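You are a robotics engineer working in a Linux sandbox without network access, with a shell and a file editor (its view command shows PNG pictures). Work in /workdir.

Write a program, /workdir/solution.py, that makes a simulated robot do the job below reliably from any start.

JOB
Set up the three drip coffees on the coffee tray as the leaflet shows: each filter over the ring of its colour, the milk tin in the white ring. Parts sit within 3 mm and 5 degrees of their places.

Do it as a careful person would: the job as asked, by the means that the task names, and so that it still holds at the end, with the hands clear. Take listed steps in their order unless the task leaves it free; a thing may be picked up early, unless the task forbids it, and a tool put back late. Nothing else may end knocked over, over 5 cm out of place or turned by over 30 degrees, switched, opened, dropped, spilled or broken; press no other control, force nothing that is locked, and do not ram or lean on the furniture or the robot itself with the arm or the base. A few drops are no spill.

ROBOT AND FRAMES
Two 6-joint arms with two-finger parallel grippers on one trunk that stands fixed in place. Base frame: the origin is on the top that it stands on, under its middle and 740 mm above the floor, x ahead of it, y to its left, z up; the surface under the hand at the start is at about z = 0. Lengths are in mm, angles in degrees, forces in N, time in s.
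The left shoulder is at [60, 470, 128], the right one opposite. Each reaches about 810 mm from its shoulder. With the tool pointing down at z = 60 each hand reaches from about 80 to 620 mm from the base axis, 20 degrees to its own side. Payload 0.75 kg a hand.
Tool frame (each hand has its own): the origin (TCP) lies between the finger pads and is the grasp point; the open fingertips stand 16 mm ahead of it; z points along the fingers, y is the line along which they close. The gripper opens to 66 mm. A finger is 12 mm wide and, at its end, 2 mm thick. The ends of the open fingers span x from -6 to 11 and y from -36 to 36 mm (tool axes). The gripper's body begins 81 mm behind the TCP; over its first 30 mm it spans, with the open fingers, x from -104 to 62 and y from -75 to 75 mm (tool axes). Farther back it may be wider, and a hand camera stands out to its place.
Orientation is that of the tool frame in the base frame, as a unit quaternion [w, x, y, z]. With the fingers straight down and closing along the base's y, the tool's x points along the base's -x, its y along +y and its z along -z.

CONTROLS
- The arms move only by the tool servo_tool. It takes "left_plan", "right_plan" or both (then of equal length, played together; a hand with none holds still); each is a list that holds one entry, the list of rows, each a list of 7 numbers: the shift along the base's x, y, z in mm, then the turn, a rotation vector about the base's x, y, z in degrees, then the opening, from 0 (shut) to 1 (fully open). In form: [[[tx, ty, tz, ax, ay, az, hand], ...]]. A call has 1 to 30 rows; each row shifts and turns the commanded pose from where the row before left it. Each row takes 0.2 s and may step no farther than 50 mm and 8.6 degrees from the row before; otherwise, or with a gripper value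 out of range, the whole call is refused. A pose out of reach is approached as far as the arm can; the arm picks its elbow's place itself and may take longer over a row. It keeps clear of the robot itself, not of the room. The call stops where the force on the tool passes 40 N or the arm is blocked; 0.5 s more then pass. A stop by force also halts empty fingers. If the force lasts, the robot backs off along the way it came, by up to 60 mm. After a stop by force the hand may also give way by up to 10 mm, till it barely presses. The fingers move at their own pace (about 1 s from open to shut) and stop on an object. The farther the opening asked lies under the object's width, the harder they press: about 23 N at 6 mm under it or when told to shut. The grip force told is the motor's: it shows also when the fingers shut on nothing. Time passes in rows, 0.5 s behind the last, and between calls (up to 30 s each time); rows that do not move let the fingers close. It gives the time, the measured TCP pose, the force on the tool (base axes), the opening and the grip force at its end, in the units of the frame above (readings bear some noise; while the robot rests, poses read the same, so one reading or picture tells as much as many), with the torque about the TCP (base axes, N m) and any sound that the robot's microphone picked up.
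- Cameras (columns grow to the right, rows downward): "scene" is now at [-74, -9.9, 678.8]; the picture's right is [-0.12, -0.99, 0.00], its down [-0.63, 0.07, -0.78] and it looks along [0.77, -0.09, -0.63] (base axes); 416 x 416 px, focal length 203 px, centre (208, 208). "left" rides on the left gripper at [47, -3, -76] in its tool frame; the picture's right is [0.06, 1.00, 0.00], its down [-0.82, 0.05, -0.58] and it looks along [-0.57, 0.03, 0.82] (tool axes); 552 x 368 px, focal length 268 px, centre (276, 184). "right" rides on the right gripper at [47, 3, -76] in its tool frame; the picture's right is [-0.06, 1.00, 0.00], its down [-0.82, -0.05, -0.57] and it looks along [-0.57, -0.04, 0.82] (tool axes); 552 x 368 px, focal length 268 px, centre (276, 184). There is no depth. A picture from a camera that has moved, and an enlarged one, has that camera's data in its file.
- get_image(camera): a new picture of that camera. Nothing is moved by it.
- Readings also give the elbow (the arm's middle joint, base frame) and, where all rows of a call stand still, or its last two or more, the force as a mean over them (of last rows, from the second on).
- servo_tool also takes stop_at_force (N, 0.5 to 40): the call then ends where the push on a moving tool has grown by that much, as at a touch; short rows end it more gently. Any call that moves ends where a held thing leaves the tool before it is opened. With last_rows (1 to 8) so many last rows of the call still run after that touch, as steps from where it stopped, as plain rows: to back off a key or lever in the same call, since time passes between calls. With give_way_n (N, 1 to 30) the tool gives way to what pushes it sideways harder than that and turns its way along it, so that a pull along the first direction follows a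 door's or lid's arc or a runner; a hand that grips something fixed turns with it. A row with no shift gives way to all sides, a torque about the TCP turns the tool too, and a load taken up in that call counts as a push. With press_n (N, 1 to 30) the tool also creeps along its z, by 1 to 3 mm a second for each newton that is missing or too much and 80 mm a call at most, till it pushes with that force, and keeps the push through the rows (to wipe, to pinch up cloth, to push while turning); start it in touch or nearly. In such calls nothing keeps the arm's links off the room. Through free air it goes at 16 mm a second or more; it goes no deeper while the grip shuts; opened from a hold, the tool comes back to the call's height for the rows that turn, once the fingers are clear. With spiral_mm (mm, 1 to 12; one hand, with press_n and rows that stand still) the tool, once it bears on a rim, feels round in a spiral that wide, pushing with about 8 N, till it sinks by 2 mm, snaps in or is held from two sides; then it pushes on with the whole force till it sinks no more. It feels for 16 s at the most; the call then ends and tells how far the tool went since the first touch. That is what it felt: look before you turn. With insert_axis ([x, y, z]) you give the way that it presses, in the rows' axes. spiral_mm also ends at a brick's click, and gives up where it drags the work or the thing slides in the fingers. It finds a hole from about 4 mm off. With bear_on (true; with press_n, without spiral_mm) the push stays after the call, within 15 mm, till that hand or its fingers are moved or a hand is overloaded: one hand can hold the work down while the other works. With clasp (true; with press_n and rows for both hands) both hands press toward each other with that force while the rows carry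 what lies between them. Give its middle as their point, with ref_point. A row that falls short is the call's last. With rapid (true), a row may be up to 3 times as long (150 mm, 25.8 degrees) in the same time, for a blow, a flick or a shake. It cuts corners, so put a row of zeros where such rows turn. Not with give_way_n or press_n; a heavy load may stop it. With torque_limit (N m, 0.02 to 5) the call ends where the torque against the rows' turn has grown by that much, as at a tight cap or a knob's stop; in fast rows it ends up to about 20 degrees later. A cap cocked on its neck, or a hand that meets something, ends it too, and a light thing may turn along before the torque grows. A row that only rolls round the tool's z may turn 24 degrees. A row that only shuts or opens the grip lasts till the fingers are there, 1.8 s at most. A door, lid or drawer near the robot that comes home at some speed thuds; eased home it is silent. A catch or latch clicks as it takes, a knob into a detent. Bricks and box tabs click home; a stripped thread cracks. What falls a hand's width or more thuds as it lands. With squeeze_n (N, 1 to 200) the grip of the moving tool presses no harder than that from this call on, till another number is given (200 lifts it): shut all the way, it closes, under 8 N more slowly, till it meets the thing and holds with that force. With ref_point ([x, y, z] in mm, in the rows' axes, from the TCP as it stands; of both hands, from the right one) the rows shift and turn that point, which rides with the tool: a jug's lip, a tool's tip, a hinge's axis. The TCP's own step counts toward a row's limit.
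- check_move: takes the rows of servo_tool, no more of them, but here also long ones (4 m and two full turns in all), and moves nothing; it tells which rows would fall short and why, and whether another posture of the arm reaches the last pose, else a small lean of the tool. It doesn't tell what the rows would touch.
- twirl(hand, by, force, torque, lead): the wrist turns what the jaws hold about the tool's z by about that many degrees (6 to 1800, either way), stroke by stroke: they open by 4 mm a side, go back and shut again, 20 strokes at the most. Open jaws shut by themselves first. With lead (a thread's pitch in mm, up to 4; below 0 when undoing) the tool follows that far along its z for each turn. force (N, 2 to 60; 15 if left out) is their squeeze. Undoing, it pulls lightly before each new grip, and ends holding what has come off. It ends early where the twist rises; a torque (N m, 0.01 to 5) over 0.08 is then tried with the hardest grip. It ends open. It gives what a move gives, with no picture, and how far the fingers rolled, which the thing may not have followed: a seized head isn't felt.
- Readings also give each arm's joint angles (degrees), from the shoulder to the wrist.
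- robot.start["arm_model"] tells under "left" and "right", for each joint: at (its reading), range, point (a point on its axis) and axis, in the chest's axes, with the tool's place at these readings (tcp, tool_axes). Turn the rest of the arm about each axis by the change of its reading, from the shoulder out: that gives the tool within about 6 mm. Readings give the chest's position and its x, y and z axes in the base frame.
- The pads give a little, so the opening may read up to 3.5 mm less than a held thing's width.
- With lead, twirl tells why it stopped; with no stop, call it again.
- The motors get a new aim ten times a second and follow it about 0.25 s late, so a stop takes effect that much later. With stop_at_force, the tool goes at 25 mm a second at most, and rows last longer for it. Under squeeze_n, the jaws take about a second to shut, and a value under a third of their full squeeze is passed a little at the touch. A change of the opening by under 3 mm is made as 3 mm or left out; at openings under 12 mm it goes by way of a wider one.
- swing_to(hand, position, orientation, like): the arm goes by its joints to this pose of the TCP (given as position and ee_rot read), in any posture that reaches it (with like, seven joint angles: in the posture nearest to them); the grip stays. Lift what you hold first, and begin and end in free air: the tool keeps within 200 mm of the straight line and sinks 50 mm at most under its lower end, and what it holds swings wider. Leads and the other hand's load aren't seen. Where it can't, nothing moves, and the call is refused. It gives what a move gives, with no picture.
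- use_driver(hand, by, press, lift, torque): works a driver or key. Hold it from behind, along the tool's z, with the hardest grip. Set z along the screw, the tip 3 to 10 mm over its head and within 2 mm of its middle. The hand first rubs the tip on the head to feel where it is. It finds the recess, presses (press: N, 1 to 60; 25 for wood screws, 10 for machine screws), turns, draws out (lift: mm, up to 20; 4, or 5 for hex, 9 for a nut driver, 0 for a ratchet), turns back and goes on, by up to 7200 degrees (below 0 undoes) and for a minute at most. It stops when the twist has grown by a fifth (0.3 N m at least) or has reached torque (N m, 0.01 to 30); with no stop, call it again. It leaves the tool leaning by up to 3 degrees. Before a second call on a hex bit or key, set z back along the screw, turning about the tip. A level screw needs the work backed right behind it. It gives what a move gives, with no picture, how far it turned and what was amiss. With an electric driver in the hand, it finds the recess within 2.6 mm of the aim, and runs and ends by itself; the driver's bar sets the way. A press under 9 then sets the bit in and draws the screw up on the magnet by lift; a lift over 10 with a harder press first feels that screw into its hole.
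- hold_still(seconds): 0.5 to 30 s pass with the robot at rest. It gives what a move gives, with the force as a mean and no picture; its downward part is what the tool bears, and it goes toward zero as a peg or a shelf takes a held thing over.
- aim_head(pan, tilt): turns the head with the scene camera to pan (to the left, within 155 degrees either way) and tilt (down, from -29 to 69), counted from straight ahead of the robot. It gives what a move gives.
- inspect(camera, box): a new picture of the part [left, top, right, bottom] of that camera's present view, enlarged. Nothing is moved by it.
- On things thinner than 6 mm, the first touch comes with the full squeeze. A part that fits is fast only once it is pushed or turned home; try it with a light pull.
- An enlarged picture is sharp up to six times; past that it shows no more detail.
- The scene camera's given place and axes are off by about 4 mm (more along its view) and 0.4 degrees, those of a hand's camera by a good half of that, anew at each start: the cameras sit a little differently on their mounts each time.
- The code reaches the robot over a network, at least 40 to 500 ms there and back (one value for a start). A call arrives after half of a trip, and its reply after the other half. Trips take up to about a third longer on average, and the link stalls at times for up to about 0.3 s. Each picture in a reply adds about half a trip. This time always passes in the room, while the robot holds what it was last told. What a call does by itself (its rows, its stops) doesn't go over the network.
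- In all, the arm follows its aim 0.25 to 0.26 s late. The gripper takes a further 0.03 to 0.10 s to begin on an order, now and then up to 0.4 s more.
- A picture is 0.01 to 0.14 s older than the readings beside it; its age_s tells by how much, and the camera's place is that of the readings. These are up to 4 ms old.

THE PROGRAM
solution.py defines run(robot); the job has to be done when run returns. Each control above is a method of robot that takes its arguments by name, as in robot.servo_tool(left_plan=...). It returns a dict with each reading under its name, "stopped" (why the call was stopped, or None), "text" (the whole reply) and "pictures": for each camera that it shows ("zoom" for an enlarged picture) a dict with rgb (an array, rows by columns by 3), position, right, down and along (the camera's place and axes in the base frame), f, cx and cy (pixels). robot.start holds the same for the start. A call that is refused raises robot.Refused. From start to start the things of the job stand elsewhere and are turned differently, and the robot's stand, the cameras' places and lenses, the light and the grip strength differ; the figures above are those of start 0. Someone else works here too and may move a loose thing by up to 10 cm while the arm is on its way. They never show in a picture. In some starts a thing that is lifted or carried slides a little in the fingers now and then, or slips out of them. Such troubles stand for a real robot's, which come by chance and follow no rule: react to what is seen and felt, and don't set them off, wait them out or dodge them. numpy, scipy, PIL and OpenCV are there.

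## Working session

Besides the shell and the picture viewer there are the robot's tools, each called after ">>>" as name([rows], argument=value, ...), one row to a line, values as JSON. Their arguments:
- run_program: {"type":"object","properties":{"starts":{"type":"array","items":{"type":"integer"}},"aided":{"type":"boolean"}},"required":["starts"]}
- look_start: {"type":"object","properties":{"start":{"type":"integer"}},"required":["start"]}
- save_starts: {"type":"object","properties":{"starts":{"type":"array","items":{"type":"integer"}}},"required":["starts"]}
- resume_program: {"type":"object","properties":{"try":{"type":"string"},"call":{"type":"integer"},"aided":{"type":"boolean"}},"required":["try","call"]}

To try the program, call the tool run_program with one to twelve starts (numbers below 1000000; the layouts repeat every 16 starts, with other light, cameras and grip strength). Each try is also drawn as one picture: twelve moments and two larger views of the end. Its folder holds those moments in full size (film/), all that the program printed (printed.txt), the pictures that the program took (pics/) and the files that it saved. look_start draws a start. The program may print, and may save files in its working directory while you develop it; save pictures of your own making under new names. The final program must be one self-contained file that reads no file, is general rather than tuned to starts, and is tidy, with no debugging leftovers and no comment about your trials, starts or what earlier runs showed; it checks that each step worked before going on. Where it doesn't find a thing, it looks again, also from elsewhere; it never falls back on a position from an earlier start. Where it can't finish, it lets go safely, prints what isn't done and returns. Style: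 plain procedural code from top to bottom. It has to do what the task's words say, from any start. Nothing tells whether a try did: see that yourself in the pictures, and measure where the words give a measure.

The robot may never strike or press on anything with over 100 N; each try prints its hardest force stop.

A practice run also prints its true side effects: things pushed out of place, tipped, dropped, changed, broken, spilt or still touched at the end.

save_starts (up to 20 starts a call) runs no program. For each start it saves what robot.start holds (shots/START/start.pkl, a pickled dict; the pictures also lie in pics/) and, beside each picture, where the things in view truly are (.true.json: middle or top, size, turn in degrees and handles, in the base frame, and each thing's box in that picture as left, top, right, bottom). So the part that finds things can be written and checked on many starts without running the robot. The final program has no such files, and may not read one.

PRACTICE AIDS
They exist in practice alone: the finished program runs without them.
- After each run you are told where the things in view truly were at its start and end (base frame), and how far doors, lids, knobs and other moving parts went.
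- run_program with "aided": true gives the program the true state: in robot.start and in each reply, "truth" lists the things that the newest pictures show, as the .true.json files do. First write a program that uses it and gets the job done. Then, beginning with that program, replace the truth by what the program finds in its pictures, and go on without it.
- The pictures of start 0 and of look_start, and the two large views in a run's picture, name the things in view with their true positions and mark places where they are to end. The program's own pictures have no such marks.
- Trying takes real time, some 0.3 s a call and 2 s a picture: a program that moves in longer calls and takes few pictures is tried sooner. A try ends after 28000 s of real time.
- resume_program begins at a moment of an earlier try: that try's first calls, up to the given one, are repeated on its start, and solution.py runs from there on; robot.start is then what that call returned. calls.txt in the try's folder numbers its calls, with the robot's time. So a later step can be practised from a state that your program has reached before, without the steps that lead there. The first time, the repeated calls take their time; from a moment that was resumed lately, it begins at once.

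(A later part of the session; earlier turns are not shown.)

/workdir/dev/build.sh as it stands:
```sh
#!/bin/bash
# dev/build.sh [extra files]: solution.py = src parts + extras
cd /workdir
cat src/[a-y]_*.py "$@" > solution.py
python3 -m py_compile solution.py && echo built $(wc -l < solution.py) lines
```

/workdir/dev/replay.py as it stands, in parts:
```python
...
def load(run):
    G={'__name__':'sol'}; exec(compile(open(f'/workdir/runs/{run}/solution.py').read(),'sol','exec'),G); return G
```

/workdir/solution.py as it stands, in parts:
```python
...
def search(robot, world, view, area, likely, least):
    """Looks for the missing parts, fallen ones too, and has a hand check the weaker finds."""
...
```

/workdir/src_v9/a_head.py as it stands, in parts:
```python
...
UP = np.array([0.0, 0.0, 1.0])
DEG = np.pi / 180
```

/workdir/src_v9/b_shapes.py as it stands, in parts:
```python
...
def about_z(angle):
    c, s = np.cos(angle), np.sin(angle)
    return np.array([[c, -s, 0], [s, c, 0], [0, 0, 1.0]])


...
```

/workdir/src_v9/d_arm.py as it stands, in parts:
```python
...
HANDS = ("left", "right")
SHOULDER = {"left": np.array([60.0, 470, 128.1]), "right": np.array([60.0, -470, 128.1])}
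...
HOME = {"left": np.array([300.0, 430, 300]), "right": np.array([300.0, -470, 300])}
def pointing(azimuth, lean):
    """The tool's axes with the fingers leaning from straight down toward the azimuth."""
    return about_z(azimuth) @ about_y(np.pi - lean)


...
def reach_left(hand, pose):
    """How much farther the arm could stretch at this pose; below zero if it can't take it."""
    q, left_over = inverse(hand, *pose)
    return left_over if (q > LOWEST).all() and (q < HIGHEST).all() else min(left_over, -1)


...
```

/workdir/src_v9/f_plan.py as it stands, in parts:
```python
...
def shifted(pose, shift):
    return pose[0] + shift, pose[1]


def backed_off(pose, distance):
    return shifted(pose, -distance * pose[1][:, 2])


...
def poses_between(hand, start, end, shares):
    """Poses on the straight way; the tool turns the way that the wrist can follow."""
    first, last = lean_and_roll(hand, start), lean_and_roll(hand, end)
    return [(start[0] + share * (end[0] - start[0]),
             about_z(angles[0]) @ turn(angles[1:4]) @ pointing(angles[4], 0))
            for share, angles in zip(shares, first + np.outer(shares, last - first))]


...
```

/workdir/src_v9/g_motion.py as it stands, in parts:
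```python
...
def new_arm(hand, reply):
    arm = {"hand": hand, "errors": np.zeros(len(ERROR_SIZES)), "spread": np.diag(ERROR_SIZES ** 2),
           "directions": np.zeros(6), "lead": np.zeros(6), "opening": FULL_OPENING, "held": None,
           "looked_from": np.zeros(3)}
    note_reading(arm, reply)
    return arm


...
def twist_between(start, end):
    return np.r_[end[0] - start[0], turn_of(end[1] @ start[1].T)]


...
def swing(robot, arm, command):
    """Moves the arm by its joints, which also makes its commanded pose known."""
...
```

View /workdir/viz/f175.png

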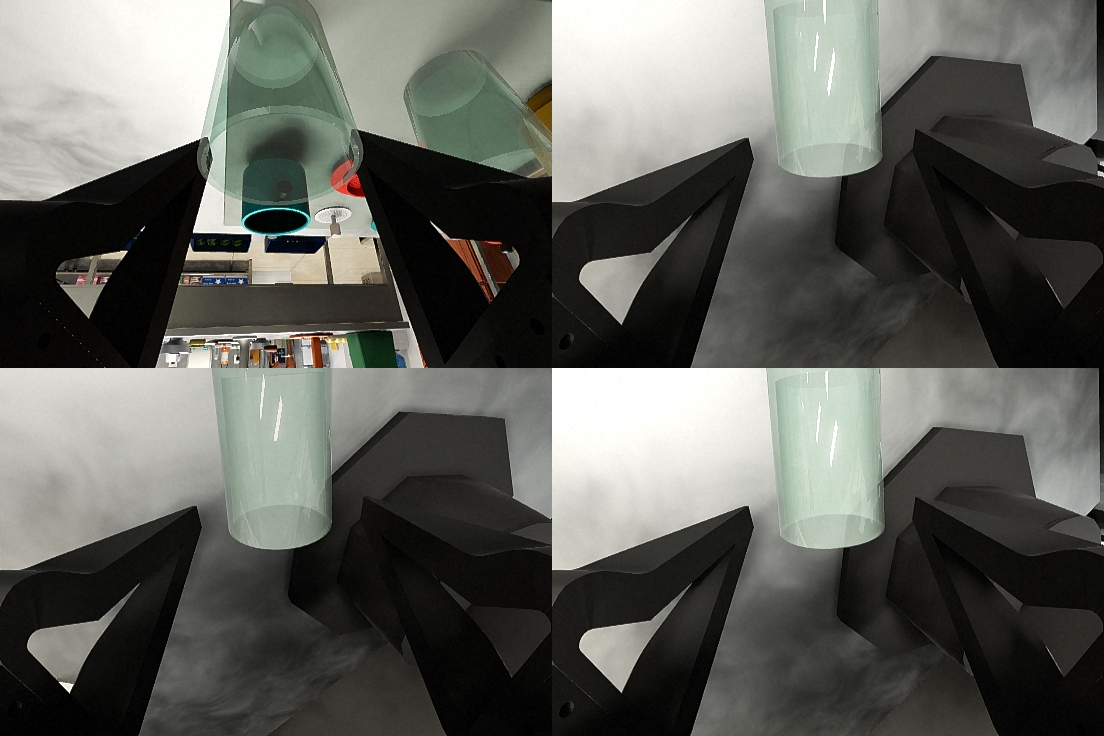

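```bash
cd /workdir && dev/build.sh dev/x_log.py && cat src/i_track.py
```

```text
built 2654 lines
# ---------------------------------------------------------------- keeping track of the table

# How far from its ring's middle a part may sit before it is set once more. Those that
# carry others get less, because the offsets add up.
LEEWAY = {"tin": 2.2, "glass": 2.2, "plate": 1.8, "chamber": 1.8, "disc": 2.1, "lid": 2.2}
DISC_PLAY = 1.9


def note_changes(world):
    """Marks where parts were lost, and where the head sees a change that no known part explains."""
    first, now = world["head"]["tones"], world["latest"]["tones"]
    difference = now * np.median((first + 1) / (now + 1)) - first
    mask = np.clip(np.linalg.norm(cv2.GaussianBlur(difference, (0, 0), 0.6), axis=2) / 14 - 0.6, 0, 1)
    mask = cv2.morphologyEx(mask, cv2.MORPH_CLOSE, np.ones((7, 7)))
    for parts, mark in ((world["lost"], 0.5), (world["parts"], 0)):
        for part in parts:
            pixels = project(world["head"], skin_in_place(part))
            shape = cv2.fillConvexPoly(0 * mask, cv2.convexHull(np.int32(np.rint(pixels))), 1)
            mask = np.maximum(mask, mark * shape) if mark else mask * (1 - shape)
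    world["changed"] = cv2.GaussianBlur(mask, (0, 0), 1.2)


def survey(robot, world, area):
    """The head's enlarged view of an area of the table."""
    whole = robot.get_image(camera="scene")["pictures"]["scene"]
    world["latest"] = view_of(whole)
    world.setdefault("head", world["latest"])
    corners = box_corners([*area[0], 0], [*area[1], 100])
    return head_view(world, stitched(whole, head_tiles(robot, world, corners, 70)))


def first_survey(robot, world):
    """Finds the tray, the mat, the leaflet and the parts. Returns whether the tray was found."""
    for pan, tilt in ((-6, 50), (0, 44), (-12, 56)):
        robot.aim_head(pan=pan, tilt=tilt)
        world.pop("head", None)
        view = survey(robot, world, WORK_AREA)
        if found := find_rings(view, []):
            break
    else:
        return False
    world["rings"], world["tray"] = found
    world["mat"] = find_mat(view, world["tray"])
    refine_head(view, world, False)
    world["mat"] = find_mat(view, world["tray"])
    find_parts(view, world, WORK_AREA)
    refine_head(view, world, False)
    world["mat"] = find_mat(view, world["tray"])
    refine_head(view, world, True)
    world["leaflet"], world["ground"] = find_leaflet(world["head"]), ground_of(world)
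    return True


def forget(world, part):
    """Strikes off a part that isn't where it was thought to be, and what sat on it."""
    world["parts"] = [other for other in world["parts"] if other is not part]
    world["lost"].append(part)
    for other in world["parts"]:
        if other.get("seat") is part:
            forget(world, other)


def follow_tray(view, world):
    """Finds the tray anew if it has been moved, and with it what stands on it."""
    rings = [dict(ring) for ring in world["rings"].values()]
    placed = [part for part in world["parts"] if part.get("ring")]
    support = fit([(view, ring) for ring in rings], [loose(rings, 0.3, 0.1, world["tray"]["p"])],
                  world["parts"], (2, 1.5))
    if sum((share - 0.25) * count for share, count in support) > 0:
        return
    found = find_rings(view, [])
    if found and np.linalg.norm(found[1]["p"] - world["tray"]["p"]) > 3:
        old, new = (unit(each["white"]["p"] - each["red"]["p"]) for each in (world["rings"], found[0]))
        twist = np.r_[found[1]["p"] - world["tray"]["p"], turn_of(aligning(old, new))]
        for body in placed + list(world["rings"].values()) + [world["tray"]]:
            shift_body(body, twist, world["tray"]["p"])
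        world["ground"] = ground_of(world)


def look_over(robot, world, place, height):
    """Takes the nearer hand to where its camera looks down on a place. Returns its arm, or None."""
    hand = nearer_hand(place)
    arm = world["arms"][hand]
    far = np.linalg.norm((place - SHOULDER[hand])[:2])
    pose = overlooking(hand, place, np.interp(far, [180, 480, 640, 760], [100, 400, 470, 500]), height)
    arm["opening"] = FULL_OPENING
    return arm if make_ready(robot, world, arm) and travel(robot, world, arm, pose) else None


def borne_out(robot, world, part):
    """Whether a close look with a hand shows the part where it was found."""
    place = middle_of(part)
    arm = look_over(robot, world, place, 150) or look_over(robot, world, place, 260)
    view = arm and check_place(robot, world, arm, part, 2.0, 3.0)
    least = 0.4 if part["kind"] == "glass" else 0.55
    return bool(view) and part["share"] - borrowed(view, part, standing(world, part)) > least


def search(robot, world, view, area, likely, least):
    """Looks for the missing parts, fallen ones too, and has a hand check the weaker finds."""
    found = find_parts(view, world, area, likely, True, least)
    for part in found:
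        if part["share"] < 0.8 and not borne_out(robot, world, part):
            forget(world, part)
    return found


def search_seats(view, world):
    """Takes back the parts that were lost at their seats, if the view shows them there."""
    for part in world["lost"]:
        kind, ring = part["kind"], part.get("ring")
        if not (ring and (kind, part["colour"]) in missing_parts(world)
                and placed_part(world, kind, ring) is None
                and placed_part(world, SEATS[kind][0], ring) is part["seat"]):
            continue
        guess = dict(part, p=goal_of(world, kind, ring)["p"], share=0)
        if (set_level(view, world, guess, guess["p"][2]) > 0.6
                or find_again(view, guess, standing(world)) > 0.75):
            if kind == "chamber":
                follow_handles(view, guess, standing(world))
            part.update(guess)
            world["parts"].append(part)
            judge_seat(view, world, part)


def search_by_hand(robot, world):
    """Looks for the missing parts with the hands: where they were last, then all over the mat."""
    mat = world["mat"]
    places = [part["p"] for part in world["lost"][::-1]
              if (part["kind"], part["colour"]) in missing_parts(world)]
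    places = places[:4] + [mat["p"] + mat["R"] @ [x, y, 0] for x, y in (
        (150, 100), (110, 330), (-110, 300), (150, -100), (110, -330), (-110, -300))]
    for place in places:
        if not (missing_parts(world) and (arm := look_over(robot, world, place, 235))):
            continue
        view = look(robot, world, arm)
        search_seats(view, world)
        area = np.clip([place[:2] - 150, place[:2] + 150], *TABLE_AREA)
        search(robot, world, view, area, anywhere, 0.5)


def resurvey(robot, world):
    """Looks over the table again, and finds anew the parts that aren't where they were."""
    for arm in world["arms"].values():
        park(robot, world, arm)
    view = survey(robot, world, TABLE_AREA)
    follow_tray(view, world)
    covered = [part.get("seat") for part in world["parts"]]
    for part in world["parts"]:
        part["costs"] = {}
        if part["kind"] in ("glass", "plate") and any(part is seat for seat in covered):
            continue
        guess = dict(part)
        share, count = fit([(view, guess)], [freedom(world, guess)], standing(world, part))[0]
        if part.get("ring"):
            if count > 25 and share < 0.2:
                forget(world, part)
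        elif (share < 0.35 if count > 25 else part.get("doubted")):
            forget(world, part)
        elif share > 0.5 and np.linalg.norm(guess["p"] - part["p"]) > 3:
            part.update(p=guess["p"], R=guess["R"])
    for part in standing(world):
        part.pop("doubted", None)
    note_changes(world)
    likely = partial(changed_at, world)
    find_parts(view, world, TABLE_AREA, likely, least=0.8)
    for _ in range(3):
        if not search(robot, world, view, TABLE_AREA, likely, 0.42):
            break
    search_by_hand(robot, world)


def make_ready(robot, world, arm):
    """Gets the other hand out of the way. Returns whether this one knows where it is."""
    for other in world["arms"].values():
        if other is not arm:
            park(robot, world, other)
    arm["ready"] = arm.get("ready") or get_bearings(robot, world, arm)
    return arm["ready"]


def measure_reach(robot, world):
    """Gets both hands' bearings, and shifts the map to lie as far away as the arms find it."""
    ways, gains = [], []
    for hand, arm in world["arms"].items():
        make_ready(robot, world, arm)
        heading = heading_of(hand, world["tray"]["p"] + [180, 0, 0])
        pose = SHOULDER[hand] + about_z(heading) @ [720, 0, -100], pointing(heading, 60 * DEG)
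        read = forward(hand, joints_for(arm, pose))[:2]
        ways.append(about_z(heading)[:2, 0])
        gains.append(inverse(hand, *read)[1] - inverse(hand, *pose)[1])
    shift = np.r_[np.clip(-np.linalg.solve(ways, gains), -20, 20), 0]
    for body in standing(world) + [world["tray"], world["mat"], world["head"]]:
        body["p"] = body["p"] + shift
    for arm in world["arms"].values():
        arm["errors"][SHOULDER_SHIFT] += shift
    world["leaflet"], world["ground"] = find_leaflet(world["head"]), ground_of(world)


def set_level(view, world, part, height):
    """Fits a part as standing level at that height. Returns the share of its outline found."""
    rim = part["p"] + part["R"][:, 2] * SHAPES[part["kind"]]["rims"][0][1]
    part.update(p=np.r_[rim[:2], height], R=about_z(yaw_of(part["R"])))
    others = standing(world, part)
    points, tangents = visible_outline(view, part, others, 1.0)
    if len(points) > 10:
        twists = twist_grid(*[(0.3 * way, 10) for way in np.eye(6)[:2]])
        shift_body(part, best_twist(view, points, tangents, twists, part["p"], 0.8)[0], part["p"])
    unknown = loose([part], [1.5, 1.5, 0.2], [0.05, 0.05, 0.5], part["p"])
    share, count = fit([(view, part)], [unknown], others, (2, 1.5, 1.5))[0]
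    return share * min(1, count / 20)


def judge_seat(view, world, part):
    """Notes how a part over its ring is amiss, if it is, and whether to set it once more."""
    goal = goal_of(world, part["kind"], part["ring"])
    seated = abs(part["p"][2] - goal["p"][2]) < 2.5 and tilt_of(part) < 4.5 * DEG
    if seated:
        set_level(view, world, part, goal["p"][2])
    if seated and part["kind"] == "disc":
        aside = (part["p"] - goal["seat"]["p"]) * [1, 1, 0]
        part["p"] = part["p"] - unit(aside) * max(0, np.linalg.norm(aside) - DISC_PLAY)
    off = np.linalg.norm((part["p"] - world["rings"][part["ring"]]["p"])[:2])
    mendable = np.linalg.norm((part["p"] - goal["p"])[:2]) > 1
    turned = 0
    if part["kind"] == "chamber":
        turned = abs(within_half_turn(yaw_of(part["R"]) - yaw_of(goal["R"])))
    part["fault"] = ("doesn't sit level" if not seated else "is off its place" if off > 3
                     else "is turned" if turned > 5 * DEG else None)
    part["settings"] = part.get("settings", 0) + 1
    part["again"] = (part["settings"] < (5 if part["fault"] else 3)
                     and (not seated or turned > 3 * DEG or off > LEEWAY[part["kind"]] and mendable))
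```

>>> run_program(starts=[175], aided=true)

```text
start 175: the program ran to its end; ended at 846 s after 497 calls; force stops 0; side effects: none; picture: runs/034_start175/film.png
truly, at the start (base frame, mm): coffee tray middle [481.0, -18.0, 21.0], turned 90.0 degrees; small drip glass middle [377.0, -395.0, 48.0], turned 125.0 degrees; red drip plate middle [501.0, -275.0, 17.0], turned 90.0 degrees; red filter chamber middle [396.0, 141.0, 39.0], turned 180.0 degrees; coffee press disc middle [501.0, -177.0, 24.0], turned 90.0 degrees; red filter lid middle [672.0, 63.0, 20.0], turned -162.0 degrees; small drip glass middle [396.0, -275.0, 48.0], turned 90.0 degrees; gold drip plate middle [501.0, 141.0, 17.0], turned 90.0 degrees; gold filter chamber middle [396.0, -177.0, 39.0], turned 180.0 degrees; coffee press disc middle [606.0, -275.0, 24.0], turned 90.0 degrees; small drip glass middle [437.0, 237.0, 48.0], turned -126.0 degrees; teal drip plate middle [606.0, -177.0, 17.0], turned 90.0 degrees; teal filter chamber middle [500.0, -373.0, 39.0], turned 180.0 degrees; coffee press disc middle [644.0, 234.0, 24.0], turned 87.0 degrees; teal filter lid middle [587.0, 361.0, 23.0], turned -114.0 degrees; small milk tin middle [323.0, 325.0, 31.0], turned 170.0 degrees
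truly, at the end (base frame, mm): coffee tray middle [481.0, -18.0, 21.0], turned 90.0 degrees; red drip plate middle [429.0, -70.0, 105.0], turned 129.0 degrees; red filter chamber middle [429.0, -69.0, 135.0], turned 90.0 degrees; red filter lid middle [428.0, -70.0, 175.0], turned 175.0 degrees; small drip glass middle [428.0, -71.0, 62.0], turned 107.0 degrees; gold drip plate middle [428.0, 33.0, 105.0], turned 69.0 degrees; gold filter chamber middle [430.0, 33.0, 135.0], turned -90.0 degrees; gold filter lid middle [429.0, 34.0, 175.0], turned -171.0 degrees; small drip glass middle [429.0, 35.0, 62.0], turned -145.0 degrees; teal drip plate middle [533.0, -70.0, 105.0], turned 101.0 degrees; teal filter chamber middle [532.0, -70.0, 135.0], turned -90.0 degrees; teal filter lid middle [533.0, -70.0, 175.0], turned -135.0 degrees; orange t-shirt middle [313.0, 508.0, 32.0], its own corners (two of the hem, then the upper outer ends) [[317.0, 429.0, 1.0], [309.0, 501.0, 1.0], [411.0, 557.0, 1.0], [236.0, 453.0, 1.0]], the middle of its top edge [336.0, 592.0, 5.0], 20% lying open
The three coffees and the tin are set up.
```

```bash
cd /workdir && cat > dev/probe.py <<'EOF'
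import numpy as np
from scipy.spatial.transform import Rotation
def run(robot):
    print(robot.start["text"][:1500])
    w,x,y,z=robot.start["right_ee_rot"]; R=Rotation.from_quat([x,y,z,w]).as_matrix()
    print(R.round(2))
    step=(4*R[:,2]).round(1).tolist()
    r=robot.check_move(right_plan=[[step+[0,0,0,1]]*8]); print(r["text"][:1500])
    for k in range(2):
        r=robot.servo_tool(right_plan=[[step+[0,0,0,1]]]); print(r["text"][:900])
    robot.get_image(camera="right"); robot.get_image(camera="scene")
EOF
cp dev/probe.py solution.py
```

```text
(no output)
```

>>> resume_program(try="033_start175", call=128, aided=true)

```text
start 175: the program ran to its end; ended at 227 s after 5 calls; force stops 0; side effects: ph glass0 is still touched; picture: runs/035_start175/film.png
truly, at the start (base frame, mm): coffee tray middle [481.0, -18.0, 21.0], turned 90.0 degrees; small drip glass middle [377.0, -395.0, 48.0], turned 125.0 degrees; red drip plate middle [501.0, -275.0, 17.0], turned 90.0 degrees; red filter chamber middle [396.0, 141.0, 39.0], turned 180.0 degrees; coffee press disc middle [501.0, -177.0, 24.0], turned 90.0 degrees; red filter lid middle [672.0, 63.0, 20.0], turned -162.0 degrees; small drip glass middle [396.0, -275.0, 48.0], turned 90.0 degrees; gold drip plate middle [501.0, 141.0, 17.0], turned 90.0 degrees; gold filter chamber middle [396.0, -177.0, 39.0], turned 180.0 degrees; coffee press disc middle [606.0, -275.0, 24.0], turned 90.0 degrees; small drip glass middle [437.0, 237.0, 48.0], turned -126.0 degrees; teal drip plate middle [606.0, -177.0, 17.0], turned 90.0 degrees; teal filter chamber middle [500.0, -373.0, 39.0], turned 180.0 degrees; coffee press disc middle [644.0, 234.0, 24.0], turned 87.0 degrees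; teal filter lid middle [587.0, 361.0, 23.0], turned -114.0 degrees; small milk tin middle [323.0, 325.0, 31.0], turned 170.0 degrees
truly, at the end (base frame, mm): coffee tray middle [481.0, -18.0, 21.0], turned 90.0 degrees; small drip glass middle [213.0, -437.0, 27.0], turned 55.0 degrees; red drip plate middle [501.0, -275.0, 17.0], turned 90.0 degrees; red filter chamber middle [396.0, 141.0, 39.0], turned 180.0 degrees; coffee press disc middle [501.0, -177.0, 24.0], turned 90.0 degrees; red filter lid middle [672.0, 63.0, 20.0], turned -162.0 degrees; small drip glass middle [395.0, -275.0, 48.0], turned 90.0 degrees; gold drip plate middle [501.0, 141.0, 17.0], turned 90.0 degrees; gold filter chamber middle [396.0, -177.0, 39.0], turned 180.0 degrees; coffee press disc middle [606.0, -275.0, 24.0], turned 90.0 degrees; gold filter lid middle [621.0, -355.0, 23.0], turned 147.0 degrees; small drip glass middle [437.0, 237.0, 48.0], turned -126.0 degrees; teal drip plate middle [606.0, -177.0, 17.0], turned 90.0 degrees; teal filter chamber middle [500.0, -373.0, 39.0], turned 180.0 degrees; coffee press disc middle [644.0, 234.0, 24.0], turned 87.0 degrees; teal filter lid middle [587.0, 361.0, 23.0], turned -114.0 degrees

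right_torque: [0.03, 0.02, -0.01]
right_opening: 65.9
right_gripper_force: 0.0
right_joint angles: [38.5, -11.2, 0.0, 144.6, -15.7, 69.3, -96.9]
right_elbow: [59.9, -470.1, 434.0]
right joints allow a turn about the tool's z of: [0.0, -70.0]
chest position: [0.0, 0.0, 128.0]
chest axes: [[1.0, 0.0, 0.0], [0.0, 1.0, 0.0], [0.0, 0.0, 1.0]]
head pan, tilt: [-6.0, 50.1]
[[ 0.82 -0.56 -0.13]
 [-0.56 -0.72 -0.42]
 [ 0.15  0.42 -0.9 ]]
right hand would fall short: row 1, 2, 3, 4, 5, 6, 7, 8 (row 1: the arm would meet the robot's body; short by 4.0 mm and 0.0 degrees; no clear posture reaches the last pose from here; it does with the tool turned by [-3.0, 14.0, -6.0] degrees about the base axes)
time: 225.1
left_position: [299.7, 428.3, 297.6]
left_ee_rot: [0.01, -0.003, 1.0, 0.014]
left_ft_force: [-0.4, 0.6, -0.2]
left_torque: [0.03, 0.0, 0.02]
left_opening: 62.2
left_gripper_force: 0.0
left_joint angles: [11.4, -20.9, 0.0, 97.9, -1.8, 102.3, 11.2]
left_elbow: [10.1, 480.1, 429.9]
right_position: [205.6, -418.5, 48.5]
right_ee_rot: [0.226, 0.926, -0.302, 0.006]
right_ft_force: [-0.5, 0.4, 0.9]
right_torque: [0.02, 0.02, -0.01]
right_opening: 65.9
right_gripper_force: 0.1
right_joint angles: [38.5, -11.2, 0.0, 144.6, -15.7, 69.3, -96.9]
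right_elbow: [59.9, -470.1, 434.0]
right hand out of reach, approached as far as the arm can: row 1 (row 1: the arm would meet the robot's body; short by 4.0 mm and 0.0 degrees)
right joints allow a turn about the tool's z of: [0.0, -70.0]
chest position: [0.0, 0.0, 128.0]
chest axes: [[1.0, 0.0, 0.0], [0.0, 1.0, 0.0], [0.0, 0.0, 1.0]]
head pan, 
time: 226.1
left_position: [299.7, 428.3, 297.6]
left_ee_rot: [0.01, -0.003, 1.0, 0.014]
left_ft_force: [0.0, 0.2, -0.1]
left_torque: [-0.03, -0.04, 0.03]
left_opening: 62.2
left_gripper_force: 0.1
left_joint angles: [11.4, -20.9, 0.0, 97.9, -1.8, 102.3, 11.2]
left_elbow: [10.1, 480.1, 429.9]
right_position: [205.5, -418.6, 48.4]
right_ee_rot: [0.227, 0.926, -0.302, 0.006]
right_ft_force: [0.4, 0.2, 0.2]
right_torque: [-0.03, 0.04, -0.02]
right_opening: 65.9
right_gripper_force: 0.0
right_joint angles: [38.5, -11.2, 0.0, 144.6, -15.7, 69.3, -96.9]
right_elbow: [59.9, -470.1, 434.0]
right hand out of reach, approached as far as the arm can: row 1 (row 1: the arm would meet the robot's body; short by 4.0 mm and 0.0 degrees)
right joints allow a turn about the tool's z of: [0.0, -70.0]
chest position: [0.0, 0.0, 128.0]
chest axes: [[1.0, 0.0, 0.0], [0.0, 1.0, 0.0], [0.0, 0.0, 1.0]]
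head pan
```

```bash
cd /workdir && cat src/d_arm.py && cat runs/035_start175/printed.txt | head -30
```

```text
# ---------------------------------------------------------------- the arm's geometry

HANDS = ("left", "right")
SHOULDER = {"left": np.array([60.0, 470, 128.1]), "right": np.array([60.0, -470, 128.1])}
POST_TOP = np.array([0.0, 0, 190])
UPPER_ARM, FOREARM, WRIST = 305.85, 300.0, 199.8
ELBOW_OFFSET = 11.23 * DEG
LOWEST = np.array([-170, -95, 13, -120, 14, -170]) * DEG
HIGHEST = np.array([170, 69, 165, 120, 120, 170]) * DEG
FULL_OPENING = 66.0
HOME = {"left": np.array([300.0, 430, 300]), "right": np.array([300.0, -470, 300])}


def pointing(azimuth, lean):
    """The tool's axes with the fingers leaning from straight down toward the azimuth."""
    return about_z(azimuth) @ about_y(np.pi - lean)


def forward(hand, q):
    """The tool's position and axes, and each joint's axis and a point on it."""
    heading = about_z(q[0])
    elbow = SHOULDER[hand] + heading @ about_y(q[1] + ELBOW_OFFSET)[:, 2] * UPPER_ARM
    forearm = heading @ about_y(q[1] + q[2])
    wrist = elbow + forearm[:, 2] * FOREARM
    rolled = forearm @ about_z(q[3])
    axes = rolled @ about_y(q[4]) @ about_z(q[5])
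    joint_axes = np.array([UP, heading[:, 1], heading[:, 1], forearm[:, 2], rolled[:, 1], axes[:, 2]])
    joint_points = np.array([SHOULDER[hand], SHOULDER[hand], elbow, wrist, wrist, wrist])
    return wrist + axes[:, 2] * WRIST, axes, joint_axes, joint_points


def inverse(hand, position, axes):
    """The joint angles for a pose of the tool, and the reach that is left over."""
    wrist = position - WRIST * axes[:, 2] - SHOULDER[hand]
    heading, out = np.arctan2(wrist[1], wrist[0]), np.hypot(wrist[0], wrist[1])
    span = np.hypot(out, wrist[2])
    cosine = (span ** 2 - UPPER_ARM ** 2 - FOREARM ** 2) / (2 * UPPER_ARM * FOREARM)
    bend = np.arccos(np.clip(cosine, -1, 1))
    pitch = np.arctan2(out, wrist[2]) - np.arctan2(FOREARM * np.sin(bend),
                                                   UPPER_ARM + FOREARM * np.cos(bend))
    m = (about_z(heading) @ about_y(pitch + bend)).T @ axes
    q = [heading, pitch - ELBOW_OFFSET, bend + ELBOW_OFFSET, np.arctan2(m[1, 2], m[0, 2]),
         np.arccos(np.clip(m[2, 2], -1, 1)), np.arctan2(m[2, 1], -m[2, 0])]
    return np.array(q), UPPER_ARM + FOREARM - span


def reach_left(hand, pose):
    """How much farther the arm could stretch at this pose; below zero if it can't take it."""
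    q, left_over = inverse(hand, *pose)
    return left_over if (q > LOWEST).all() and (q < HIGHEST).all() else min(left_over, -1)


def leaned(hand, pose, spare):
    """The pose, leaning outward as much more as it takes to leave that reach to spare."""
    position, axes = pose
    for _ in range(12):
        q, left_over = inverse(hand, position, axes)
        if left_over > spare:
            break
        axes = turn(about_z(q[0])[:, 1] * (left_over - spare - 0.5) / WRIST) @ axes
    return position, axes


def gravity_torques(hand, q):
    """What the arm's weight asks of each joint, in N m."""
    _, axes, joint_axes, points = forward(hand, q)
    masses = [((points[1] + points[2]) / 2, 0.8), ((points[2] + points[3]) / 2, 0.75),
              (points[3] + 70 * axes[:, 2], 0.8)]
    return np.array([sum(mass * np.cross(UP, middle - points[joint]) @ joint_axes[joint]
                         for middle, mass in masses[first:]) * 9.81e-3
                     for joint, first in enumerate((0, 0, 1, 2, 2, 2))])


def slab(*levels):
    """The corners of a convex block from levels (z, x from, x to, y from, y to)."""
    return np.array([[x, y, z] for z, x0, x1, y0, y1 in levels
                     for x in (x0, x1) for y in (y0, y1)], float)


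def planes_of(corners):
    return np.unique(np.round(ConvexHull(corners).equations, 5), axis=0)


def skin_of(corners, spacing):
    """Points on the side faces and the two ends of a slab."""
    levels = corners.reshape(-1, 2, 2, 3)
    points = []
    for upper, lower in zip(levels, levels[1:]):
        count = int(np.abs(upper - lower).max() / spacing) + 2
        for share in np.linspace(0, 1, count):
            low, high = (upper + share * (lower - upper))[[0, 1], [0, 1]]
            xs, ys = (np.linspace(low[k], high[k], int((high - low)[k] / spacing) + 2) for k in (0, 1))
            points += [[x, y, low[2]] for x in xs for y in ys
                       if share in (0, 1) or x in xs[[0, -1]] or y in ys[[0, -1]]]
    return np.array(points)


# The gripper in its tool frame. The finger is given with its pad at y = 0.
FINGER = slab((16.5, -3, 7.5, 0, 2.5), (-15, -14, 19, 0, 14), (-46, -26, 30, 0, 22),
              (-70, -20, 24, 0, 22))
GRIPPER = [slab((-68, -22, 22, -77, 77), (-95, -22, 22, -77, 77)),
           slab((-92, -46, 22, -22, 22), (-215, -46, 32, -32, 32)),
           slab((-85, -128, -45, -28, 28), (-132, -128, -45, -28, 28)),
           slab((-71, 20, 50, -12, 12), (-83, 20, 60, -12, 12), (-93, 20, 60, -12, 12))]
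FINGER_PLANES = planes_of(FINGER)
GRIPPER_PLANES = [planes_of(corners) for corners in GRIPPER]
FINGER_SKIN = np.vstack([skin_of(FINGER[:8], 6), skin_of(FINGER[4:], 16)])
GRIPPER_SKIN = np.vstack([skin_of(corners, 20) for corners in GRIPPER])
PAD = np.array([[x, 0, 16.5 - depth] for depth in np.arange(0, 20, 0.5)
                for x in np.linspace(-3 - depth / 3, 7.5 + depth / 3, int(21 + depth * 4 / 3))])
# The edges of the open fingers that the hand's camera sees against the background.
FINGER_LINES = np.array([
    [[7.1, -33, 16.7], [-2.7, -33, 16.3]], [[-3.4, -33, 7.6], [-11.6, -33, -40.5]],
    [[8.4, -40.3, 10.2], [19.5, -37, -21.9]], [[7.1, 33, 16.7], [-2.8, 33, 16.4]],
    [[-3.4, 33, 7.6], [-11.6, 33, -40.5]], [[8.3, 40.6, 10.5], [17.4, 38.7, -16.6]]])


def placed_planes(planes, position, axes, margin=0):
    normals = planes[:, :3] @ axes.T
    return np.c_[normals, planes[:, 3] - normals @ position - margin]


def gripper_blocks(pose, opening, margin, with_body):
    """The gripper as convex blocks in the base frame, to tell what it hides."""
    finger = FINGER_PLANES - np.outer(FINGER_PLANES[:, 1] * opening / 2, [0, 0, 0, 1])
    blocks = [finger, finger * [1, -1, 1, 1]] + (GRIPPER_PLANES if with_body else [])
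    return [placed_planes(planes, *pose, margin) for planes in blocks]


time: 223.8
left_position: [299.7, 428.3, 297.6]
left_ee_rot: [0.01, -0.003, 1.0, 0.014]
left_ft_force: [-0.7, -0.2, -0.4]
left_torque: [-0.01, -0.01, 0.0]
left_opening: 62.2
left_gripper_force: 0.0
left_joint angles: [11.4, -20.9, 0.0, 97.9, -1.8, 102.3, 11.2]
left_elbow: [10.1, 480.1, 429.9]
right_position: [205.7, -418.4, 48.6]
right_ee_rot: [0.226, 0.926, -0.302, 0.006]
right_ft_force: [-0.4, 0.6, 0.5]
right_torque: [0.03, 0.02, -0.01]
right_opening: 65.9
right_gripper_force: 0.0
right_joint angles: [38.5, -11.2, 0.0, 144.6, -15.7, 69.3, -96.9]
right_elbow: [59.9, -470.1, 434.0]
right joints allow a turn about the tool's z of: [0.0, -70.0]
chest position: [0.0, 0.0, 128.0]
chest axes: [[1.0, 0.0, 0.0], [0.0, 1.0, 0.0], [0.0, 0.0, 1.0]]
head pan, tilt: [-6.0, 50.1]
[[ 0.82 -0.56 -0.13]
 [-0.56 -0.72 -0.42]
 [ 0.15  0.42 -0.9 ]]
right hand would fall short: row 1, 2, 3, 4, 5, 6, 7, 8 (row 1: the arm would meet the robot's body; short by 4.0 mm and 0.0 degrees; no clear posture reaches the last pose from here; it does with the tool turned by [-3.0, 14.0, -6.0] degrees about the base axes)
time: 225.1
left_position: [299.7, 428.3, 297.6]
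left_ee_rot: [0.01, -0.003, 1.0, 0.014]
left_ft_force: [-0.4, 0.6, -0.2]
left_torque: [0.03, 0.0, 0.02]
```

```bash
cd /workdir && cat > dev/probe2.py <<'EOF'


# ======== probe of the servo's guard
import pickle as _pk, re as _re
def run(robot):
    rows = [[[0, 0, 20, 0, 0, 0, 1]] * 2]
    reply = robot.servo_tool(left_plan=rows, right_plan=rows)
    arms = {hand: new_arm(hand, reply) for hand in HANDS}
    for hand, arm in arms.items():
        swing(robot, arm, (HOME[hand], pointing(0, 0)))
    rng = np.random.default_rng(1); out = []
    while len(out) < 1500:
        hand = HANDS[len(out) % 2]; arm = arms[hand]
        if len(out) % 5 == 4:
            centre, r, a = np.zeros(3), rng.uniform(60, 230), rng.uniform(-20, 150) * DEG * (1 if hand == 'left' else -1)
        else:
            centre, r, a = SHOULDER[hand] * [1, 1, 0], rng.uniform(95, 230), rng.uniform(-115, 115) * DEG
        p = centre + about_z(a) @ [r, 0, rng.uniform(12, 45)]
        axes = about_z(rng.uniform(-np.pi, np.pi)) @ pointing(0, rng.uniform(0, 45) * DEG) @ about_z(rng.uniform(-np.pi, np.pi))
        end = p, axes
        back = backed_off(end, 60)
        high = shifted(back, 170 * UP)
        if min(reach_left(hand, pose) for pose in (end, back, high)) < 0: continue
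        poses = poses_between(hand, arm['command'], high, np.linspace(0, 1, 5)[1:])
        poses += poses_between(hand, high, back, np.linspace(0, 1, 12)[1:]) + poses_between(hand, back, end, np.linspace(0, 1, 16)[1:])
        last, rows = arm['command'], []
        for pose in poses:
            rows.append([*(twist_between(last, pose) / [1, 1, 1, DEG, DEG, DEG]).tolist(), 1]); last = pose
        try: r = robot.check_move(**{hand + '_plan': [rows]})
        except robot.Refused as e: r = {'text': 'REFUSED ' + str(e)}
        if len(out) < 2: print({k: v for k, v in r.items()})
        out.append((hand, poses, r['text']))
    _pk.dump(out, open('guard.pkl', 'wb'))
EOF
dev/build.sh dev/probe2.py
```

```text
built 2616 lines
```

>>> run_program(starts=[175], aided=true)

```text
start 175: the program ran to its end; ended at 425 s after 1503 calls; force stops 0; side effects: none; picture: runs/036_start175/film.png
truly, at the start (base frame, mm): coffee tray middle [481.0, -18.0, 21.0], turned 90.0 degrees; small drip glass middle [377.0, -395.0, 48.0], turned 125.0 degrees; red drip plate middle [501.0, -275.0, 17.0], turned 90.0 degrees; red filter chamber middle [396.0, 141.0, 39.0], turned 180.0 degrees; coffee press disc middle [501.0, -177.0, 24.0], turned 90.0 degrees; red filter lid middle [672.0, 63.0, 20.0], turned -162.0 degrees; small drip glass middle [396.0, -275.0, 48.0], turned 90.0 degrees; gold drip plate middle [501.0, 141.0, 17.0], turned 90.0 degrees; gold filter chamber middle [396.0, -177.0, 39.0], turned 180.0 degrees; coffee press disc middle [606.0, -275.0, 24.0], turned 90.0 degrees; small drip glass middle [437.0, 237.0, 48.0], turned -126.0 degrees; teal drip plate middle [606.0, -177.0, 17.0], turned 90.0 degrees; teal filter chamber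 middle [500.0, -373.0, 39.0], turned 180.0 degrees; coffee press disc middle [644.0, 234.0, 24.0], turned 87.0 degrees; teal filter lid middle [587.0, 361.0, 23.0], turned -114.0 degrees; small milk tin middle [323.0, 325.0, 31.0], turned 170.0 degrees
truly, at the end (base frame, mm): coffee tray middle [481.0, -18.0, 21.0], turned 90.0 degrees; small drip glass middle [377.0, -395.0, 48.0], turned 125.0 degrees; red drip plate middle [501.0, -275.0, 17.0], turned 90.0 degrees; red filter chamber middle [396.0, 141.0, 39.0], turned 180.0 degrees; coffee press disc middle [501.0, -177.0, 24.0], turned 90.0 degrees; red filter lid middle [672.0, 63.0, 20.0], turned -162.0 degrees; small drip glass middle [396.0, -275.0, 48.0], turned 90.0 degrees; gold drip plate middle [501.0, 141.0, 17.0], turned 90.0 degrees; gold filter chamber middle [396.0, -177.0, 39.0], turned 180.0 degrees; coffee press disc middle [606.0, -275.0, 24.0], turned 90.0 degrees; gold filter lid middle [621.0, -355.0, 23.0], turned 147.0 degrees; small drip glass middle [437.0, 237.0, 48.0], turned -126.0 degrees; teal drip plate middle [606.0, -177.0, 17.0], turned 90.0 degrees; teal filter chamber middle [500.0, -373.0, 39.0], turned 180.0 degrees; coffee press disc middle [644.0, 234.0, 24.0], turned 87.0 degrees; teal filter lid middle [587.0, 361.0, 23.0], turned -114.0 degrees
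 15, 16, 17, 18, 19, 20, 21, 22, 23, 24, 25, 26, 27, 28, 29, 30 (row 15: the arm would meet the robot's body; short by 19.0 mm and 0.0 degrees; no clear posture reaches the last pose from here)", 'truth': [{'name': 'coffee tray', 'centre': [481.0, -18.0, 21.0], 'size': [205.0, 205.0, 26.0], 'yaw': 90.0, 'tilt': 0, 'foot_top_z': [8.0, 34.0]}, {'name': 'small drip glass', 'centre': [377.0, -395.0, 48.0], 'size': [58.0, 58.0, 80.0], 'yaw': 125.0, 'tilt': 0, 'foot_top_z': [8.0, 88.0]}, {'name': 'red drip plate', 'centre': [501.0, -275.0, 17.0], 'size': [80.0, 80.0, 17.0], 'yaw': 90.0, 'tilt': 0, 'foot_top_z': [8.0, 25.0]}, {'name': 'red filter chamber', 'centre': [396.0, 141.0, 39.0], 'size': [80.0, 57.0, 62.0], 'yaw': 180.0, 'tilt': 0, 'foot_top_z': [8.0, 70.0]}, {'name': 'coffee press disc', 'centre': [501.0, -177.0, 24.0], 'size': [48.0, 48.0, 32.0], 'yaw': 90.0, 'tilt': 0, 'foot_top_z': [8.0, 40.0]}, {'name': 'red filter lid', 'centre': [672.0, 63.0, 20.0], 'size': [60.0, 60.0, 29.0], 'yaw': -162.0, 'tilt': 16, 'foot_top_z': [-4.0, 44.0]}, {'name': 'small drip glass', 'centre': [396.0, -275.0, 48.0], 'size': [58.0, 58.0, 80.0], 'yaw': 90.0, 'tilt': 0, 'foot_top_z': [8.0, 88.0]}, {'name': 'gold drip plate', 'centre': [501.0, 141.0, 17.0], 'size': [80.0, 80.0, 17.0], 'yaw': 90.0, 'tilt': 0, 'foot_top_z': [8.0, 25.0]}, {'name': 'gold filter chamber', 'centre': [396.0, -177.0, 39.0], 'size': [80.0, 57.0, 62.0], 'yaw': 180.0, 'tilt': 0, 'foot_top_z': [8.0, 70.0]}, {'name': 'coffee press disc', 'centre': [606.0, -275.0, 24.0], 'size': [48.0, 48.0, 32.0], 'yaw': 90.0, 'tilt': 0, 'foot_top_z': [8.0, 40.0]}, {'name': 'small drip glass', 'centre': [437.0, 237.0, 48.0], 'size': [58.0, 58.0, 80.0], 'yaw': -126.0, 'tilt': 0, 'foot_top_z': [8.0, 88.0]}, {'name': 'teal drip plate', 'centre':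 [606.0, -177.0, 17.0], 'size': [80.0, 80.0, 17.0], 'yaw': 90.0, 'tilt': 0, 'foot_top_z': [8.0, 25.0]}, {'name': 'teal filter chamber', 'centre': [500.0, -373.0, 39.0], 'size': [80.0, 57.0, 62.0], 'yaw': 180.0, 'tilt': 0, 'foot_top_z': [8.0, 70.0]}, {'name': 'coffee press disc', 'centre': [644.0, 234.0, 24.0], 'size': [48.0, 48.0, 32.0], 'yaw': 87.0, 'tilt': 0, 'foot_top_z': [8.0, 40.0]}, {'name': 'teal filter lid', 'centre': [587.0, 361.0, 23.0], 'size': [60.0, 60.0, 29.0], 'yaw': -114.0, 'tilt': 0, 'foot_top_z': [8.0, 37.0]}, {'name': 'small milk tin', 'centre': [323.0, 325.0, 31.0], 'size': [50.0, 50.0, 52.0], 'yaw': 170.0, 'tilt': 13, 'foot_top_z': [-1.0, 62.0]}], 'pictures': {}}
```

```bash
cd /workdir && dev/build.sh && ls runs/036_start175 && cat > dev/g1.py <<'EOF'
import sys,pickle,re,collections; sys.path.insert(0,'/workdir')
from solution import *
out=pickle.load(open('/workdir/runs/036_start175/guard.pkl','rb'))
c=collections.Counter(); rows=[]
for h,poses,t in out:
    m=re.search(r'\(row (\d+): ([^;]*);(?: short by ([\d.]+) mm and ([\d.]+) degrees)?',t)
    c[(m.group(2) if m else t[:60])]+=1
print(c)
for h,poses,t in out[:8]: print(t[:400])
EOF
OMP_NUM_THREADS=1 python dev/g1.py
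```

```text
built 2583 lines
calls.txt
film
film.png
guard.pkl
pics
printed.txt
solution.py
Counter({'every row is in reach': 850, "the arm would meet the robot's body": 612, 'joint 6 at its end (1 is at the shoulder)': 38})
left hand would fall short: row 15, 16, 17, 18, 19, 20, 21, 22, 23, 24, 25, 26, 27, 28, 29, 30 (row 15: the arm would meet the robot's body; short by 15.0 mm and 0.0 degrees; no clear posture reaches the last pose from here; it does with the tool turned by [-17.0, -24.0, 2.0] degrees about the base axes)
right hand would fall short: row 15, 16, 17, 18, 19, 20, 21, 22, 23, 24, 25, 26, 27, 28, 29, 30 (row 15: the arm would meet the robot's body; short by 19.0 mm and 0.0 degrees; no clear posture reaches the last pose from here)
every row is in reach
every row is in reach
every row is in reach
every row is in reach
left hand would fall short: row 15, 16, 17, 18, 19, 20, 21, 22, 23, 24, 25, 26, 27, 28, 29, 30 (row 15: the arm would meet the robot's body; short by 19.0 mm and 0.0 degrees; no clear posture reaches the last pose from here)
right hand would fall short: row 15, 16, 17, 18, 19, 20, 21, 22, 23, 24, 25, 26, 27, 28, 29, 30 (row 15: the arm would meet the robot's body; short by 4.0 mm and 0.0 degrees; no clear posture reaches the last pose from here)
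```

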